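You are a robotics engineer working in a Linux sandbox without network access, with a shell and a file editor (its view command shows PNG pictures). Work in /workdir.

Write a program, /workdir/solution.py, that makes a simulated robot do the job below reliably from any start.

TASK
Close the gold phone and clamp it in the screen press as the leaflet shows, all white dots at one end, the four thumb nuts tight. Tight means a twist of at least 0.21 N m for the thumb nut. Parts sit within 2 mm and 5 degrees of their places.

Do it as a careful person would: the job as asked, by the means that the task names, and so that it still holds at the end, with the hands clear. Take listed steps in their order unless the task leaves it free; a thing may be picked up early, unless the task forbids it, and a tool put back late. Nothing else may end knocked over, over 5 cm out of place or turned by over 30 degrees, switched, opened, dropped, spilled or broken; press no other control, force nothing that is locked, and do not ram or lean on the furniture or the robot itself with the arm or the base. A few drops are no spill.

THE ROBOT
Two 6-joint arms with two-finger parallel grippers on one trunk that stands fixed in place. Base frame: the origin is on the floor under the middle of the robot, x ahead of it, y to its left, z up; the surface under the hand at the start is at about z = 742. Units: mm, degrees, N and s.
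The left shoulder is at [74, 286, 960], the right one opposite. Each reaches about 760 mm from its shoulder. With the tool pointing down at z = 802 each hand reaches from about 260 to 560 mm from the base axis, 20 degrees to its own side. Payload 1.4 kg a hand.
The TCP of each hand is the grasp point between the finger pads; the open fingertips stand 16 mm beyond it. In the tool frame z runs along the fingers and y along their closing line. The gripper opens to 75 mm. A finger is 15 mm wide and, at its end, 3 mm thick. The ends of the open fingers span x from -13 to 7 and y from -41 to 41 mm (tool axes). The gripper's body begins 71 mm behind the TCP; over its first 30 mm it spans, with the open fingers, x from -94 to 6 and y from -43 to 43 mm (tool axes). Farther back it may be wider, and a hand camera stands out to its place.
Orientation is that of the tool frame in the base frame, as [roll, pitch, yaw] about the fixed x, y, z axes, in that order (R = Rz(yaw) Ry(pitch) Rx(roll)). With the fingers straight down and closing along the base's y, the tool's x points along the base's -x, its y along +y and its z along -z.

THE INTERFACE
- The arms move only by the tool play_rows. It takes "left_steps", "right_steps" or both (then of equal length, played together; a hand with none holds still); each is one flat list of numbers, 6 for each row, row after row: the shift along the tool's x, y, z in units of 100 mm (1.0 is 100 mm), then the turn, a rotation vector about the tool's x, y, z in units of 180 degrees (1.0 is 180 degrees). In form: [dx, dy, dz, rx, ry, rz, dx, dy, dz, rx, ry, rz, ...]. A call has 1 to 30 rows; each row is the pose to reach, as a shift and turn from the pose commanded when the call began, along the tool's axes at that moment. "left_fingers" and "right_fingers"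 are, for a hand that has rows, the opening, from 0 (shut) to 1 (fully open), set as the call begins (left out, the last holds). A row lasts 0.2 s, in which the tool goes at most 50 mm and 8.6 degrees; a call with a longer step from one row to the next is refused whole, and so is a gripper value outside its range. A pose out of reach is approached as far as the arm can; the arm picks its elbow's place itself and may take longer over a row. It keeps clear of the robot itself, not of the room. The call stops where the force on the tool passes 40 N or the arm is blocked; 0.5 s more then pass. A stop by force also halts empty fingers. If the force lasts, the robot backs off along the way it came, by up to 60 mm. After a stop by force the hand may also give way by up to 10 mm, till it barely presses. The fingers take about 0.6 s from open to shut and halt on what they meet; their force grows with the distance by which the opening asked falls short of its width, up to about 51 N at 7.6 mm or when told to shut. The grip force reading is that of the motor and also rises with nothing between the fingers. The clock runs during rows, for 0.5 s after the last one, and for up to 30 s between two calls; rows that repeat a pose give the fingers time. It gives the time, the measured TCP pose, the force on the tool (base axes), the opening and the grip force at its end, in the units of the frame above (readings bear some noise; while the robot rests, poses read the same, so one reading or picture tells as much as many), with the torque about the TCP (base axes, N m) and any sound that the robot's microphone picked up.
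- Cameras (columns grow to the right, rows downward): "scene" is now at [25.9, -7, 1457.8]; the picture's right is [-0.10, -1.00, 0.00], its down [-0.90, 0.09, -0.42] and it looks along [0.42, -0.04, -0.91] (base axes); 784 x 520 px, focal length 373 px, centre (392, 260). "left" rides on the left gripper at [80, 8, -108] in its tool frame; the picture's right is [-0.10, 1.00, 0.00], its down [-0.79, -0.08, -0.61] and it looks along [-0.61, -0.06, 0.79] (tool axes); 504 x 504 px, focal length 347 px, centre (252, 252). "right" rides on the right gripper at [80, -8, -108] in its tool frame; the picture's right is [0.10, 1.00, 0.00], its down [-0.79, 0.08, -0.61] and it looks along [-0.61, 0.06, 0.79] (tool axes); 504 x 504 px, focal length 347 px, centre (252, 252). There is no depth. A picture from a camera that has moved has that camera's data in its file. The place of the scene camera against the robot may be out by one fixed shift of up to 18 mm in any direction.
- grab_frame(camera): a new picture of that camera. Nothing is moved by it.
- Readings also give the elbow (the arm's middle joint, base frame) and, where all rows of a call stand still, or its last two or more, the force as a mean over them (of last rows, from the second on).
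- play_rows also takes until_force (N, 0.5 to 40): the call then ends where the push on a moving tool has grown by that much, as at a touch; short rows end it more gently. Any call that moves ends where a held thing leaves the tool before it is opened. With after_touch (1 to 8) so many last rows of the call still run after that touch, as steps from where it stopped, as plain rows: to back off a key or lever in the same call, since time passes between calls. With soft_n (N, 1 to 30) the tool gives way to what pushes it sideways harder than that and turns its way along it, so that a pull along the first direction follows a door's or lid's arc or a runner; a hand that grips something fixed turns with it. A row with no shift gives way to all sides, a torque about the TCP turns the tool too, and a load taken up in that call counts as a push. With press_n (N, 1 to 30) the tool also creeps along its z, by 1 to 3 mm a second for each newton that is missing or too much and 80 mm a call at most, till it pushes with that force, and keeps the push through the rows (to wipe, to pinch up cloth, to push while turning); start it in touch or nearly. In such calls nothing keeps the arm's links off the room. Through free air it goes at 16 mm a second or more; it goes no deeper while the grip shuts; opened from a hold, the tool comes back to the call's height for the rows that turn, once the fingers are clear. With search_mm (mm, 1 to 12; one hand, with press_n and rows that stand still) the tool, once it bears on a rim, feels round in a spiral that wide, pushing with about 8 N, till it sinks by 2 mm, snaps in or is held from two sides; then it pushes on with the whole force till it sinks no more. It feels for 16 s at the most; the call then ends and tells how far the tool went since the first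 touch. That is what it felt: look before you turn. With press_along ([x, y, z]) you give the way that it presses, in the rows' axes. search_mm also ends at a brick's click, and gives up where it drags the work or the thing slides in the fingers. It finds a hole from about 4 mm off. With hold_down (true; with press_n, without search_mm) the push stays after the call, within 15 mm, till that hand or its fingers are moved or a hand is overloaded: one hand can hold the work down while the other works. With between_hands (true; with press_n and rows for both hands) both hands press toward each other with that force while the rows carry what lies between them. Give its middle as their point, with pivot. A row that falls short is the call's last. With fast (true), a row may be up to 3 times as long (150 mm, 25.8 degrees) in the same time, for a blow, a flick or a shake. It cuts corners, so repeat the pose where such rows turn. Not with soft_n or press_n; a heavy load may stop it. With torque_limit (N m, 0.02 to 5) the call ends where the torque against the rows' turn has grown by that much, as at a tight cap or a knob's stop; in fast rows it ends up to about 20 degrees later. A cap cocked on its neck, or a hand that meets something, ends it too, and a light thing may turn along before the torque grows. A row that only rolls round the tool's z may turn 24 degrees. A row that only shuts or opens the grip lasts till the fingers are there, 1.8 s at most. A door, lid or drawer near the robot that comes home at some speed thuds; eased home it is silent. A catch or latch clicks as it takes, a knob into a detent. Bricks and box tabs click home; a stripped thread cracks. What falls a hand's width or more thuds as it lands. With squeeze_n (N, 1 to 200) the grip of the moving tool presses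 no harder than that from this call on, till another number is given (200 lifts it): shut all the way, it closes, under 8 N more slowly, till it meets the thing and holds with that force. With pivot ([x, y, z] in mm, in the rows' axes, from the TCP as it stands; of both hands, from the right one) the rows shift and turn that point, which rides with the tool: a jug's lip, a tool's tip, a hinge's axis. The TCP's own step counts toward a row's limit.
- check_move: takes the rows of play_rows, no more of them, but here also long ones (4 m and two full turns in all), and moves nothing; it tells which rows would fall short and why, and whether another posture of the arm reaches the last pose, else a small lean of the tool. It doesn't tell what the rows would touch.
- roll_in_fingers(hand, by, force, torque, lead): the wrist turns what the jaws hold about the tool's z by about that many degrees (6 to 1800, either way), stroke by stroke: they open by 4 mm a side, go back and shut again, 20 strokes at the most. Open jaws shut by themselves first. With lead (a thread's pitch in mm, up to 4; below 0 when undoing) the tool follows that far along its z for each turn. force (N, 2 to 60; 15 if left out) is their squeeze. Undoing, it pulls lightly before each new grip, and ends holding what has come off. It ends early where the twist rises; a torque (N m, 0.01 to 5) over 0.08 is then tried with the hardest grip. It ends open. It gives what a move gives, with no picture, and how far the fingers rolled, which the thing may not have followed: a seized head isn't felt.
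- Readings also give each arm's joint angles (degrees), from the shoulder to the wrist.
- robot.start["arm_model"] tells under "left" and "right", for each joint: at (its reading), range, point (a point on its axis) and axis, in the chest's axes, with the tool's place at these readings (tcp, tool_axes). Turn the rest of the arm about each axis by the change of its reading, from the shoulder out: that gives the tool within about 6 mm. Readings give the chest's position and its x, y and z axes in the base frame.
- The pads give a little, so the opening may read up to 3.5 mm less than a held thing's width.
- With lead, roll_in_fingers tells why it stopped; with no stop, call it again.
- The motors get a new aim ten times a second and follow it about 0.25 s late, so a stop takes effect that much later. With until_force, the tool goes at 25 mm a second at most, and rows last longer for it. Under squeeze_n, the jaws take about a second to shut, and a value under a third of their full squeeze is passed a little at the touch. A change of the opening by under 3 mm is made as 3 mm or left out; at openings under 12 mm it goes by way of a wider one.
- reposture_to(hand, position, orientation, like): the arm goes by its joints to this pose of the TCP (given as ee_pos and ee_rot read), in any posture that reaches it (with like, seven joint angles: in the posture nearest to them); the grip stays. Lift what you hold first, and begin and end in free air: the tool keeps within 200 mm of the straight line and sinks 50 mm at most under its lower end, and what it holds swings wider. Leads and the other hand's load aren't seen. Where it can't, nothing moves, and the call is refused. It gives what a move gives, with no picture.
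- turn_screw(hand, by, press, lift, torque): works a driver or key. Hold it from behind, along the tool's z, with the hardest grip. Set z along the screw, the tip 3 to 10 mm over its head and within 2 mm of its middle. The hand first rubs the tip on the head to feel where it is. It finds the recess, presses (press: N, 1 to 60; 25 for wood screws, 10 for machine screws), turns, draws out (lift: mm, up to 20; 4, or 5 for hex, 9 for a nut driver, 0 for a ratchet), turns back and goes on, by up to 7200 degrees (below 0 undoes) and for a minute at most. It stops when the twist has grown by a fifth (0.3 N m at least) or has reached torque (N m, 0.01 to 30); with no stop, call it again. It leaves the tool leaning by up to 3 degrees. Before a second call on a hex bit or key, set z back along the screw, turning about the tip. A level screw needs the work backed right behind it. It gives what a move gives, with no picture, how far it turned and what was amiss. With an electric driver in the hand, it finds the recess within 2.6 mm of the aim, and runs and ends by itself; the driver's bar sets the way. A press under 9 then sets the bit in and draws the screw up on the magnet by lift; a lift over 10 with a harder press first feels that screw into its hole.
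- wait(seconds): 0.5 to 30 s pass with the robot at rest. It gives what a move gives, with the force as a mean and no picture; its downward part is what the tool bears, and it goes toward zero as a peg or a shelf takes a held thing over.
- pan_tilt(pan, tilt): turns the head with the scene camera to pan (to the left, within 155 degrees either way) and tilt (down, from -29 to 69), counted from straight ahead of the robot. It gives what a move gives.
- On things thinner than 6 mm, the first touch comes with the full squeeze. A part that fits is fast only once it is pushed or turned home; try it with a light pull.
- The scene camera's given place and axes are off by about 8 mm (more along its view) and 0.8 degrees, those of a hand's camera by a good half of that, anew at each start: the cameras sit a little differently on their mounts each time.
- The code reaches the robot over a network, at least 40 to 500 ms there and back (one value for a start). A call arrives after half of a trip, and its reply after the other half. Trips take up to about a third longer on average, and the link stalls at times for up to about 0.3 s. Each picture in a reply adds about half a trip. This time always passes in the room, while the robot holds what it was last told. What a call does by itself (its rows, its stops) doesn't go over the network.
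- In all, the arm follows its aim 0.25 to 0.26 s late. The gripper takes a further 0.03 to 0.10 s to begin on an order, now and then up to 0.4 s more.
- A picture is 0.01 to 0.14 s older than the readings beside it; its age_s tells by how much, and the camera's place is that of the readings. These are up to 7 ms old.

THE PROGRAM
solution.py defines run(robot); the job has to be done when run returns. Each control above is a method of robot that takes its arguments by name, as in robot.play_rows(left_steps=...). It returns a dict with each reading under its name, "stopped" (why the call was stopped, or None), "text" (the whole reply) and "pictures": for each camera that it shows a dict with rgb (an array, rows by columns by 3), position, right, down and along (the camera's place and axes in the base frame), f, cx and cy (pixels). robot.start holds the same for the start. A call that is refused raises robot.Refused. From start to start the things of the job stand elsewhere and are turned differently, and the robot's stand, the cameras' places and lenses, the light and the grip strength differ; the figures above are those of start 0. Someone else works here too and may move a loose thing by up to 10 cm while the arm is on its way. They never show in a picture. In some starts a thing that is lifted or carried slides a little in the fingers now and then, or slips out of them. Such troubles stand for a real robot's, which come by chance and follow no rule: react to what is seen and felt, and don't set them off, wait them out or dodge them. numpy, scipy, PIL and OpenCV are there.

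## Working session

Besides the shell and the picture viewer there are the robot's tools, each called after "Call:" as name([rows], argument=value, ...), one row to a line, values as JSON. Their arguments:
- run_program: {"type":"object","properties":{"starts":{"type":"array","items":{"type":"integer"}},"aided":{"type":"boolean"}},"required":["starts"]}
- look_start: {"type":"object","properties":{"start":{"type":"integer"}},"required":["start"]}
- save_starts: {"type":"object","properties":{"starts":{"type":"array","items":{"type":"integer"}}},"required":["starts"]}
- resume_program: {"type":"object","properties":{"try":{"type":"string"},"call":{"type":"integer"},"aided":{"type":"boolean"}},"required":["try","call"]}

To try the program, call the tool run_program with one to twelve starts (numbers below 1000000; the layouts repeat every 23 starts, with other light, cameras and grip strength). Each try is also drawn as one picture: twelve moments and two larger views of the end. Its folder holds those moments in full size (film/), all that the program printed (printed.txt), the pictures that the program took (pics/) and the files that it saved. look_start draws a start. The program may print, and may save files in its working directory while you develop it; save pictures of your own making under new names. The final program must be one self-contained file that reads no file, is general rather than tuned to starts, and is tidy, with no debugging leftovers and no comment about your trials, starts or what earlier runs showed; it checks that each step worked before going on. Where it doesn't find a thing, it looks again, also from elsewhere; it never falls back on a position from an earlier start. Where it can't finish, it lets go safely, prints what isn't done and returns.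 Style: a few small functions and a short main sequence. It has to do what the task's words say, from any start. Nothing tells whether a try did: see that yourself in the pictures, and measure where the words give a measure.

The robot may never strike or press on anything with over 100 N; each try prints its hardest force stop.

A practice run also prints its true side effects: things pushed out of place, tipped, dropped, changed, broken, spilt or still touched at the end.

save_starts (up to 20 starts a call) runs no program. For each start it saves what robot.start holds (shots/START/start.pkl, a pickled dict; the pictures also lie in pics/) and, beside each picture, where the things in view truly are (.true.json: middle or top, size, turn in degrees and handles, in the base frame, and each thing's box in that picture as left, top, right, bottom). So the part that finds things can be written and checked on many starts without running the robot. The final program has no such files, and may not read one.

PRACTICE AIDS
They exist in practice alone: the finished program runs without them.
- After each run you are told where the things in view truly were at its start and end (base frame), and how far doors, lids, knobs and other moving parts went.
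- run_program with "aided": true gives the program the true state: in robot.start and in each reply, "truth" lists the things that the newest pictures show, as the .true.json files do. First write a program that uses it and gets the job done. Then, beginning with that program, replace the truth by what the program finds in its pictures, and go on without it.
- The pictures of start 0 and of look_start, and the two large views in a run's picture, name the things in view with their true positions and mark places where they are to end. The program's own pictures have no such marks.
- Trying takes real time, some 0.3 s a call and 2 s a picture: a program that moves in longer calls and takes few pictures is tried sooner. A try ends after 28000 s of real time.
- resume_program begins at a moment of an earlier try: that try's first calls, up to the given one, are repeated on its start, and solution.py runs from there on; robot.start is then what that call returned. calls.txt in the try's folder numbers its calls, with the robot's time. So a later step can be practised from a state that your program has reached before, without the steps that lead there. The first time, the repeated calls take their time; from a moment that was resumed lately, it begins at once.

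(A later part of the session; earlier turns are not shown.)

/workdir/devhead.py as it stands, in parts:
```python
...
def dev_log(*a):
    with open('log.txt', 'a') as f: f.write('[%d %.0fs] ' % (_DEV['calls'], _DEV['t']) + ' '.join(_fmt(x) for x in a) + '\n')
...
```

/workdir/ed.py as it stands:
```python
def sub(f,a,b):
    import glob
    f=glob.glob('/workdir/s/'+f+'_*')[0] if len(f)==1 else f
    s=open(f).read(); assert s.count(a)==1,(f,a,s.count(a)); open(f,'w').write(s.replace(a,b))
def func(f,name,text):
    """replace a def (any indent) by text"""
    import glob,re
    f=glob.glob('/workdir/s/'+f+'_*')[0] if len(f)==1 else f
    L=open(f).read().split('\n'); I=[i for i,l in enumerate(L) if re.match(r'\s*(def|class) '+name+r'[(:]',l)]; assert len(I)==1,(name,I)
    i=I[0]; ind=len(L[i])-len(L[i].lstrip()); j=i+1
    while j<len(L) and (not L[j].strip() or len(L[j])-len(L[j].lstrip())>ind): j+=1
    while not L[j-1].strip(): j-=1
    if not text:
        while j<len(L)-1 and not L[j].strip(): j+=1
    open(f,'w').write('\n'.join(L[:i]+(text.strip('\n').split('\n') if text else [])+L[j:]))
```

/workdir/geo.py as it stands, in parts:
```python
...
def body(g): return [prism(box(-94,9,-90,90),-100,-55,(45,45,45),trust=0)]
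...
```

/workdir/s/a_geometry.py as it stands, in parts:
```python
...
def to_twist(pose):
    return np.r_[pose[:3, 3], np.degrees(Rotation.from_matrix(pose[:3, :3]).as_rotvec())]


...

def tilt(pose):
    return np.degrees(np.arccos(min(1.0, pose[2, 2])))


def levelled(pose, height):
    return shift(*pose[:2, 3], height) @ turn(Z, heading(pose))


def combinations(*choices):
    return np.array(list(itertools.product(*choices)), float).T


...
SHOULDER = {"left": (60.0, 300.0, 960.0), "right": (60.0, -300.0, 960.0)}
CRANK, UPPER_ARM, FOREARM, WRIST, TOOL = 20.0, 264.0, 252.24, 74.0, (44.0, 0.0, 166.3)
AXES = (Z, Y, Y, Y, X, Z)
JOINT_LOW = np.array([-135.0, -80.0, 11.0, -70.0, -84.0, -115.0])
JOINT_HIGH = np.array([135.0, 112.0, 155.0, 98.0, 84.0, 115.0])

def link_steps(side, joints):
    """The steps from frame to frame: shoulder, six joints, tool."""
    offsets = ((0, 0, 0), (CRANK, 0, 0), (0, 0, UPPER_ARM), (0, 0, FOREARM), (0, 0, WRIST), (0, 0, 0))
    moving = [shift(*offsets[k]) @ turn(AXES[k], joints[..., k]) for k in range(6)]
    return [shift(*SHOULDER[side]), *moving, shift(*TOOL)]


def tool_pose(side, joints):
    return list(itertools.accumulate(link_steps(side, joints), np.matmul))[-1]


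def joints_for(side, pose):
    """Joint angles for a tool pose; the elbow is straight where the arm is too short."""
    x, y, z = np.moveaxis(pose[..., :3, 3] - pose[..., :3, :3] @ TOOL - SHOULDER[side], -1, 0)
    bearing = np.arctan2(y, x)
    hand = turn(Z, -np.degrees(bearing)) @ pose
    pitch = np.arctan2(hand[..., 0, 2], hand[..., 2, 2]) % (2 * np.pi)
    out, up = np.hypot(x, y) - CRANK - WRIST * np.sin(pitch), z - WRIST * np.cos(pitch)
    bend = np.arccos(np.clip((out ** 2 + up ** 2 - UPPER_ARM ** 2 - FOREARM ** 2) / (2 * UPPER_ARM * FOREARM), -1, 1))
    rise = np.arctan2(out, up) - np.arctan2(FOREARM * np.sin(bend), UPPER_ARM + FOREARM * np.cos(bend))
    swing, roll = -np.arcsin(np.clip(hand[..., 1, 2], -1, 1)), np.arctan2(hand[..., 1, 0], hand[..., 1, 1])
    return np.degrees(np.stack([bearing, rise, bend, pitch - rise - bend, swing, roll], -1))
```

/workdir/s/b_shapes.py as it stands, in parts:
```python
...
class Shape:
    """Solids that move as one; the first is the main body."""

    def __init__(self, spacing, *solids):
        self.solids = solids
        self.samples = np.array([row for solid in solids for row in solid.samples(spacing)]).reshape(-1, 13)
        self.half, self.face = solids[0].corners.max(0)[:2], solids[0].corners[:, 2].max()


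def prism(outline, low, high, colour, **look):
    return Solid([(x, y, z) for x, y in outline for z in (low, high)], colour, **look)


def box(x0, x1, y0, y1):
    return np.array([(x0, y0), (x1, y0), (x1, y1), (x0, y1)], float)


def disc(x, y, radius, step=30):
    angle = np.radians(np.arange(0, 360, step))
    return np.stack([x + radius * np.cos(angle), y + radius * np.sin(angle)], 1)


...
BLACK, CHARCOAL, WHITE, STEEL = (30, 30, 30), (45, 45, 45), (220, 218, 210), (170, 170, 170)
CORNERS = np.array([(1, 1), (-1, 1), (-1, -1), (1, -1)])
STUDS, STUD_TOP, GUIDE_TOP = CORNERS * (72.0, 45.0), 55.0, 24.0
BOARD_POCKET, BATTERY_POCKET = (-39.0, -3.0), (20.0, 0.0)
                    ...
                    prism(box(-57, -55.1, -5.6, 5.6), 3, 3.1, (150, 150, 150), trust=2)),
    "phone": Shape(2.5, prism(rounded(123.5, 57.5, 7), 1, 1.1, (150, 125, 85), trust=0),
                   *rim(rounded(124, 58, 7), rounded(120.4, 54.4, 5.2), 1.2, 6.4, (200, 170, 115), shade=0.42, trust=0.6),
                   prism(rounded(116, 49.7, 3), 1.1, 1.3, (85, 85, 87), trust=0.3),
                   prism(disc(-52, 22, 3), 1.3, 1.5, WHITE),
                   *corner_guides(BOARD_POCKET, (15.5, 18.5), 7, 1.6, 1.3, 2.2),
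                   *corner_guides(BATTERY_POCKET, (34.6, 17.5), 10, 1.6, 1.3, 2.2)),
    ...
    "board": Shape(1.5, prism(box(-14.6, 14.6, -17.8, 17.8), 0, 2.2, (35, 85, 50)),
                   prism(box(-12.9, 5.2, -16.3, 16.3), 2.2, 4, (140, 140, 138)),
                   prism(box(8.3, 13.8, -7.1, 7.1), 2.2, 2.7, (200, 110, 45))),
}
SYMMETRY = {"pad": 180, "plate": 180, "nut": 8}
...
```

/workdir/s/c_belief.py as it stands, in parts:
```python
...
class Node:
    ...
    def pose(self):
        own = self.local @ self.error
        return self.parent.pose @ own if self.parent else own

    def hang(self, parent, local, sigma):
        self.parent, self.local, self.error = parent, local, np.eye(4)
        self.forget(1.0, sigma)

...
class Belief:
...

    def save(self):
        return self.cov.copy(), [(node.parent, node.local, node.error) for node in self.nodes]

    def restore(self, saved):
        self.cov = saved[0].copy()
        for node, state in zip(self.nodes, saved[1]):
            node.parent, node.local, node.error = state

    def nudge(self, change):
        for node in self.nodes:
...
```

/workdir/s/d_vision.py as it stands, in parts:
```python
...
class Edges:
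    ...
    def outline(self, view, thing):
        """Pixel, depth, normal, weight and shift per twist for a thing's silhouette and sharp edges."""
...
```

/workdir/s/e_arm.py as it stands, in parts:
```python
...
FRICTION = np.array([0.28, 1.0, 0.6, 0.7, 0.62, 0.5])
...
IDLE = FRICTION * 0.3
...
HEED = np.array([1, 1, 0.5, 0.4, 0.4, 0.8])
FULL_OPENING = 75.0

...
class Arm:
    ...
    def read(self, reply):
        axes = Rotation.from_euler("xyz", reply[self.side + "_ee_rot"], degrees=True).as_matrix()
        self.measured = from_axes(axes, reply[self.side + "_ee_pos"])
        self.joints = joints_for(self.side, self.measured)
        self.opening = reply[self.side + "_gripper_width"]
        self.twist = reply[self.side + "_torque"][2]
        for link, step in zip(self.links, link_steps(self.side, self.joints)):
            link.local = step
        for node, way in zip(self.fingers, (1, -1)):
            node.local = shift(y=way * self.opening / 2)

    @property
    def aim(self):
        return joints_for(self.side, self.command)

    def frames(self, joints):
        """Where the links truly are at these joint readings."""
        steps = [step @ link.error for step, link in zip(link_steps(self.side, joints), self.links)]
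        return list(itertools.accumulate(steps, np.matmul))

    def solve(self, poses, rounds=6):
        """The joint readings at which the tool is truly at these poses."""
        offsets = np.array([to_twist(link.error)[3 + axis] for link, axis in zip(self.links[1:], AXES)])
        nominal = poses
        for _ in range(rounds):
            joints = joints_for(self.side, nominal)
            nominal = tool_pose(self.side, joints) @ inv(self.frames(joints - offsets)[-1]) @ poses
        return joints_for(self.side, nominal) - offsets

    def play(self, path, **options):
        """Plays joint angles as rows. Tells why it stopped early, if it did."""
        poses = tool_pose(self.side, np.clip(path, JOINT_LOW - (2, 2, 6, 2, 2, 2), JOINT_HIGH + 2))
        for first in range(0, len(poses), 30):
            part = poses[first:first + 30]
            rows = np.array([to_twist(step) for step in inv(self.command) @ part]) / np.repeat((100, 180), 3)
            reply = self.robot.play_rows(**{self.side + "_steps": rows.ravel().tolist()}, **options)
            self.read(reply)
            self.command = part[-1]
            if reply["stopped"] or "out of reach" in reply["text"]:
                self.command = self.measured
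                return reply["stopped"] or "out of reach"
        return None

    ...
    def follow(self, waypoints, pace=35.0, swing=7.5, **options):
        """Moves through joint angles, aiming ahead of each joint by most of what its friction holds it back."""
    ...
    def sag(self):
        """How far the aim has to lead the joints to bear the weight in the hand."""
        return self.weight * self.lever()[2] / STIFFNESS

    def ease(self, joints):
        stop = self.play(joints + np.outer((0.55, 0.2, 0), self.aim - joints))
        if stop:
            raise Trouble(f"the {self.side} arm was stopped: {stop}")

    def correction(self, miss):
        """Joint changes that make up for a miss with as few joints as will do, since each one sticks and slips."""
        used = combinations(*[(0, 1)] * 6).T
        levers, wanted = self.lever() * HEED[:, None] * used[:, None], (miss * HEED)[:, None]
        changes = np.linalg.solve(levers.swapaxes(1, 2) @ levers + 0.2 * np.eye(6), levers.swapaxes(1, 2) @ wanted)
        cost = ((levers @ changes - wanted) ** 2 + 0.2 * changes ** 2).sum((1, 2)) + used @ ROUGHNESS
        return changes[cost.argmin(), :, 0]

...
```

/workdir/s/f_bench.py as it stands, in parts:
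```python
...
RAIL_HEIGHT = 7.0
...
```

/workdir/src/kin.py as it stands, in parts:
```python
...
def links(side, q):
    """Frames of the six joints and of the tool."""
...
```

```bash
cd /workdir && cp -r s s_v1
cat > /tmp/e1.py <<'E'
import sys; sys.path.insert(0,'/workdir')
from ed import *
# geometry
sub('a','[-135.0, -80.0, 11.0,','[-135.0, -80.0, 20.0,')
sub('a','def link_steps(side, joints):','def link_steps(side, joints, forearm=FOREARM):')
sub('a','(0, 0, FOREARM), (0, 0, WRIST)','(0, 0, forearm), (0, 0, WRIST)')
sub('a','''def joints_for(side, pose):
    """Joint angles for a tool pose; the elbow is straight where the arm is too short."""''','''def joints_for(side, pose, least_bend=0.0):
    """Joint angles for a tool pose; where the arm is too short, it points at it."""''')
sub('a','''    rise = np.arctan2(out, up)''','''    bend = np.maximum(bend, np.radians(least_bend))
    rise = np.arctan2(out, up)''')
sub('a','''def tilt(pose):
    return np.degrees(np.arccos(min(1.0, pose[2, 2])))
''','''def tilt(pose):
    return np.degrees(np.arccos(min(1.0, pose[2, 2])))


def bearing_of(side, points):
    x, y, _ = np.moveaxis(points - np.array(SHOULDER[side]), -1, 0)
    return np.degrees(np.arctan2(y, x))
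''')
# shapes
sub('b','''"""Solids that move as one; the first is the main body."""''','''"""Solids that move as one: the main body, the mark that tells its ends apart, and the rest."""''')
sub('b','''        self.half, self.face = solids[0].corners.max(0)[:2], solids[0].corners[:, 2].max()
''','''        self.half, self.face = solids[0].corners.max(0)[:2], solids[0].corners[:, 2].max()
        self.top = max(solid.corners[:, 2].max() for solid in solids)

    def grid(self, along, across, height):
        """Points spread over its outline."""
        return combinations(np.linspace(-1, 1, along), np.linspace(-1, 1, across), (1,)).T * (*self.half, height)
''')
sub('b','''                   prism(disc(-52, 22, 3), 1.3, 1.5, WHITE),
''','')
sub('b','''1, 1.1, (150, 125, 85), trust=0),
''','''1, 1.1, (150, 125, 85), trust=0),
                   prism(disc(-52, 22, 3), 1.3, 1.5, WHITE),
''')
sub('b','''                   prism(box(-12.9, 5.2, -16.3, 16.3), 2.2, 4, (140, 140, 138)),
                   prism(box(8.3, 13.8, -7.1, 7.1), 2.2, 2.7, (200, 110, 45))),
''','''                   prism(box(8.3, 13.8, -7.1, 7.1), 2.2, 2.7, (200, 110, 45)),
                   prism(box(-12.9, 5.2, -16.3, 16.3), 2.2, 4, (140, 140, 138))),
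    "rails": Shape(3, *[prism(box(x - 3, x + 3, -25, 25), 0, RAIL_HEIGHT, CHARCOAL, trust=0) for x in (40, -40)]),
''')
sub('b','STUDS, STUD_TOP, GUIDE_TOP = CORNERS * (72.0, 45.0), 55.0, 24.0','STUDS, STUD_TOP, GUIDE_TOP, RAIL_HEIGHT = CORNERS * (72.0, 45.0), 55.0, 24.0, 7.0')
# belief
func('c','save','''
    def save(self):
        return self.cov.copy(), [dict(vars(node)) for node in self.nodes]
''')
func('c','restore','''
    def restore(self, saved):
        self.cov = saved[0].copy()
        for node, state in zip(self.nodes, saved[1]):
            vars(node).update(state)
''')
sub('c','''    def hang(self, parent, local, sigma):''','''    def rests_on(self, other):
        return bool(self.parent) and (self.parent is other or self.parent.rests_on(other))

    def hang(self, parent, local, sigma):''')
# arm
sub('e','''        for link, step in zip(self.links, link_steps(self.side, self.joints)):''','''        for link, step in zip(self.links, self.steps(self.joints)):''')
func('e','frames','''
    @property
    def offsets(self):
        return np.array([to_twist(link.error)[3 + axis] for link, axis in zip(self.links[1:], AXES)])

    def steps(self, joints):
        """The steps from link to link. Near full stretch, the errors of the joints cost some reach."""
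        stretch = 1 / np.sin(np.radians(np.maximum(joints[..., 2], LEAST_BEND) / 2))
        return link_steps(self.side, joints, FOREARM - 0.0073 * (stretch * self.offsets[1:4].sum()) ** 2)

    def frames(self, joints):
        """Where the links truly are at these joint readings."""
        steps = [step @ link.error for step, link in zip(self.steps(joints), self.links)]
        return list(itertools.accumulate(steps, np.matmul))
''')
func('e','solve','''
    def solve(self, poses, rounds=6):
        """The joint readings at which the tool is truly at these poses."""
        nominal, offsets = poses, self.offsets
        for _ in range(rounds):
            joints = joints_for(self.side, nominal, LEAST_BEND + offsets[2])
            nominal = tool_pose(self.side, joints) @ inv(self.frames(joints - offsets)[-1]) @ poses
        return joints_for(self.side, nominal, LEAST_BEND + offsets[2]) - offsets

    def rest(self):
        self.read(self.robot.wait(seconds=0.5))
''')
sub('e','FULL_OPENING = 75.0','FULL_OPENING, LEAST_BEND = 75.0, 18.0')
sub('e','JOINT_LOW - (2, 2, 6, 2, 2, 2)','JOINT_LOW - 3')
func('e','steer','''
    def steer(self, pose, beside, above, tries=10):
        """Goes straight to a pose and corrects the aim until the readings agree, within these margins."""
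        if norm(self.miss(pose)) > 7:
            self.follow([self.solve(pose)], pace=5)
        for _ in range(tries):
            miss = self.miss(pose)
            dev_log("    steer", miss)  #DEV
            if norm(np.delete(miss * HEED, Z)) < beside and abs(miss[Z]) < above:
                return
            change, lag = self.correction(np.clip(miss, -4, 4)), self.aim - self.joints - self.sag()
            way = np.sign(change.round(6))
            lag = np.where(way, way * np.maximum(way * lag, 0.6 * FRICTION) + 0.8 * change, np.clip(lag, -IDLE, IDLE))
            self.ease(self.joints + self.sag() + np.clip(lag, -FRICTION - 1.2, FRICTION + 1.2))
''')
E
python3 /tmp/e1.py; grep -n "steer" runs/020_start11/log.txt | sed -n 1,75p | cut -c1-100
```

```text
48:[34 63s]     steer [-0.48 -0.4  -1.24  0.1  -0.02 -0.35]
55:[40 72s]     steer [ 0.81  1.31 -0.84  0.04  0.12  0.14]
57:[41 72s]     steer [ 0.73  1.51 -2.87  0.64  0.68  0.2 ]
58:[42 74s]     steer [ 0.03  0.09 -1.66  0.27  0.87  0.06]
59:[43 75s]     steer [0.62 0.36 1.65 0.22 0.51 0.07]
60:[44 76s]     steer [-0.48  0.26  1.53  0.27  0.87  0.06]
61:[45 78s]     steer [0.32 0.36 1.55 0.22 0.65 0.16]
62:[46 79s]     steer [ 0.22 -0.04  1.45  0.22  0.65  0.06]
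63:[47 80s]     steer [ 1.03 -0.31 -0.04  0.16  0.44  0.07]
64:[48 81s]     steer [ 0.83 -0.32  0.06  0.16  0.44  0.07]
65:[49 83s]     steer [ 0.83 -0.42 -4.94  0.16  0.44  0.07]
66:[50 84s]     steer [ 0.02  0.56 -3.56  0.28  0.73  0.17]
67:[51 85s]     steer [ 0.42 -0.17  0.05  0.16  0.44  0.07]
68:[51 85s]     steer [ 0.42 -0.17 -5.95  0.16  0.44  0.07]
69:[52 86s]     steer [ 0.42  0.12 -5.54  0.16  0.43  0.07]
70:[53 88s]     steer [ 0.52  0.71 -4.34  0.16  0.43  0.17]
71:[54 89s]     steer [ 0.21 -0.09 -3.85  0.16  0.44  0.07]
72:[55 90s]     steer [ 0.51  0.41 -3.54  0.16  0.44  0.17]
73:[56 91s]     steer [ 0.31  0.01 -3.55  0.16  0.44  0.07]
74:[57 92s]     steer [ 0.41  0.41 -3.54  0.16  0.44  0.17]
75:[58 94s]     steer [ 0.31 -0.1  -3.44  0.09  0.36  0.07]
78:[61 96s]     steer [ 0.49 -0.36  6.64 -0.14 -0.16 -0.11]
79:[62 98s]     steer [ 0.6  -0.02  2.24 -0.15 -0.02 -0.12]
81:[63 98s]     steer [ 0.64 -0.08  1.15 -0.04 -0.02 -0.05]
82:[64 99s]     steer [ 0.54 -0.46 -0.77  0.1  -0.01 -0.04]
83:[65 100s]     steer [-0.56  1.02  0.23  0.09  0.27  0.05]
84:[66 102s]     steer [ 0.65 -0.47  0.15 -0.19  0.12  0.03]
85:[67 103s]     steer [-1.07  0.92  0.01  0.15  0.49  0.04]
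86:[68 104s]     steer [ 0.65 -0.07 -0.23 -0.25  0.04  0.03]
87:[68 104s]     steer [ 0.65 -0.07 -5.23 -0.25  0.04  0.03]
88:[69 105s]     steer [ 0.44 -0.18 -4.34 -0.18 -0.02  0.04]
89:[70 107s]     steer [ 0.34 -0.01 -0.84 -0.18 -0.02  0.04]
90:[70 107s]     steer [ 0.34 -0.02 -6.84 -0.18 -0.02  0.04]
91:[71 108s]     steer [-0.47  0.35 -4.35 -0.18 -0.02  0.04]
92:[72 109s]     steer [-0.67  0.13 -2.15 -0.25  0.04  0.03]
93:[73 110s]     steer [-0.67 -0.27 -1.96 -0.18 -0.02 -0.06]
94:[74 112s]     steer [-0.47  0.33 -2.06 -0.04 -0.02  0.05]
95:[75 113s]     steer [-0.47  0.03 -1.75 -0.17 -0.17 -0.05]
96:[76 114s]     steer [-0.57 -0.07 -1.75 -0.17 -0.17 -0.05]
97:[77 115s]     steer [-0.48  0.23 -1.65 -0.17 -0.16  0.05]
121:[96 153s]     steer [ 0.74  0.22  0.51  0.26 -0.07 -0.04]
128:[102 162s]     steer [ 0.48  0.24  0.6  -0.08 -0.28 -0.15]
130:[103 162s]     steer [ 0.35  0.15 -1.63 -0.1  -0.22 -0.27]
131:[103 162s]     steer [ 0.36  0.15 -4.63 -0.1  -0.22 -0.27]
132:[104 164s]     steer [ 0.88  0.7  -1.6   0.09 -0.31 -0.3 ]
141:[112 178s]     steer [-0.09  0.8  -1.13  0.09 -0.18 -0.15]
148:[118 188s]     steer [ 0.38  1.25 -2.33 -0.33  0.08 -0.09]
150:[119 188s]     steer [ 0.43  1.44 -4.35 -0.32  0.1  -0.05]
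151:[120 190s]     steer [-0.68 -0.89 -1.78 -0.32  0.11 -0.25]
152:[121 191s]     steer [-0.68 -0.   -0.79 -0.19  0.26  0.06]
153:[122 193s]     steer [ 0.92 -0.32  1.53 -0.31 -0.18 -0.22]
154:[123 194s]     steer [ 0.92 -0.51  0.72 -0.16 -0.17 -0.21]
155:[124 195s]     steer [ 0.82 -0.41  0.82 -0.17 -0.17 -0.21]
156:[125 196s]     steer [ 0.32 -0.11  0.62 -0.17 -0.03 -0.12]
157:[125 196s]     steer [ 0.33 -0.11 -4.38 -0.17 -0.03 -0.12]
158:[126 198s]     steer [-1.48  0.47 -3.71 -0.04  0.26 -0.13]
159:[127 199s]     steer [-0.18  0.26 -1.99 -0.02 -0.16 -0.1 ]
160:[128 200s]     steer [-0.08  0.15 -1.18 -0.17 -0.17 -0.11]
161:[128 200s]     steer [-0.08  0.15 -2.18 -0.17 -0.17 -0.11]
162:[129 201s]     steer [ 0.02  0.54 -1.88 -0.17 -0.17 -0.11]
163:[130 203s]     steer [-0.08  0.25 -1.87 -0.23 -0.24 -0.11]
164:[131 204s]     steer [-0.08  0.24 -1.67 -0.23 -0.24 -0.11]
```

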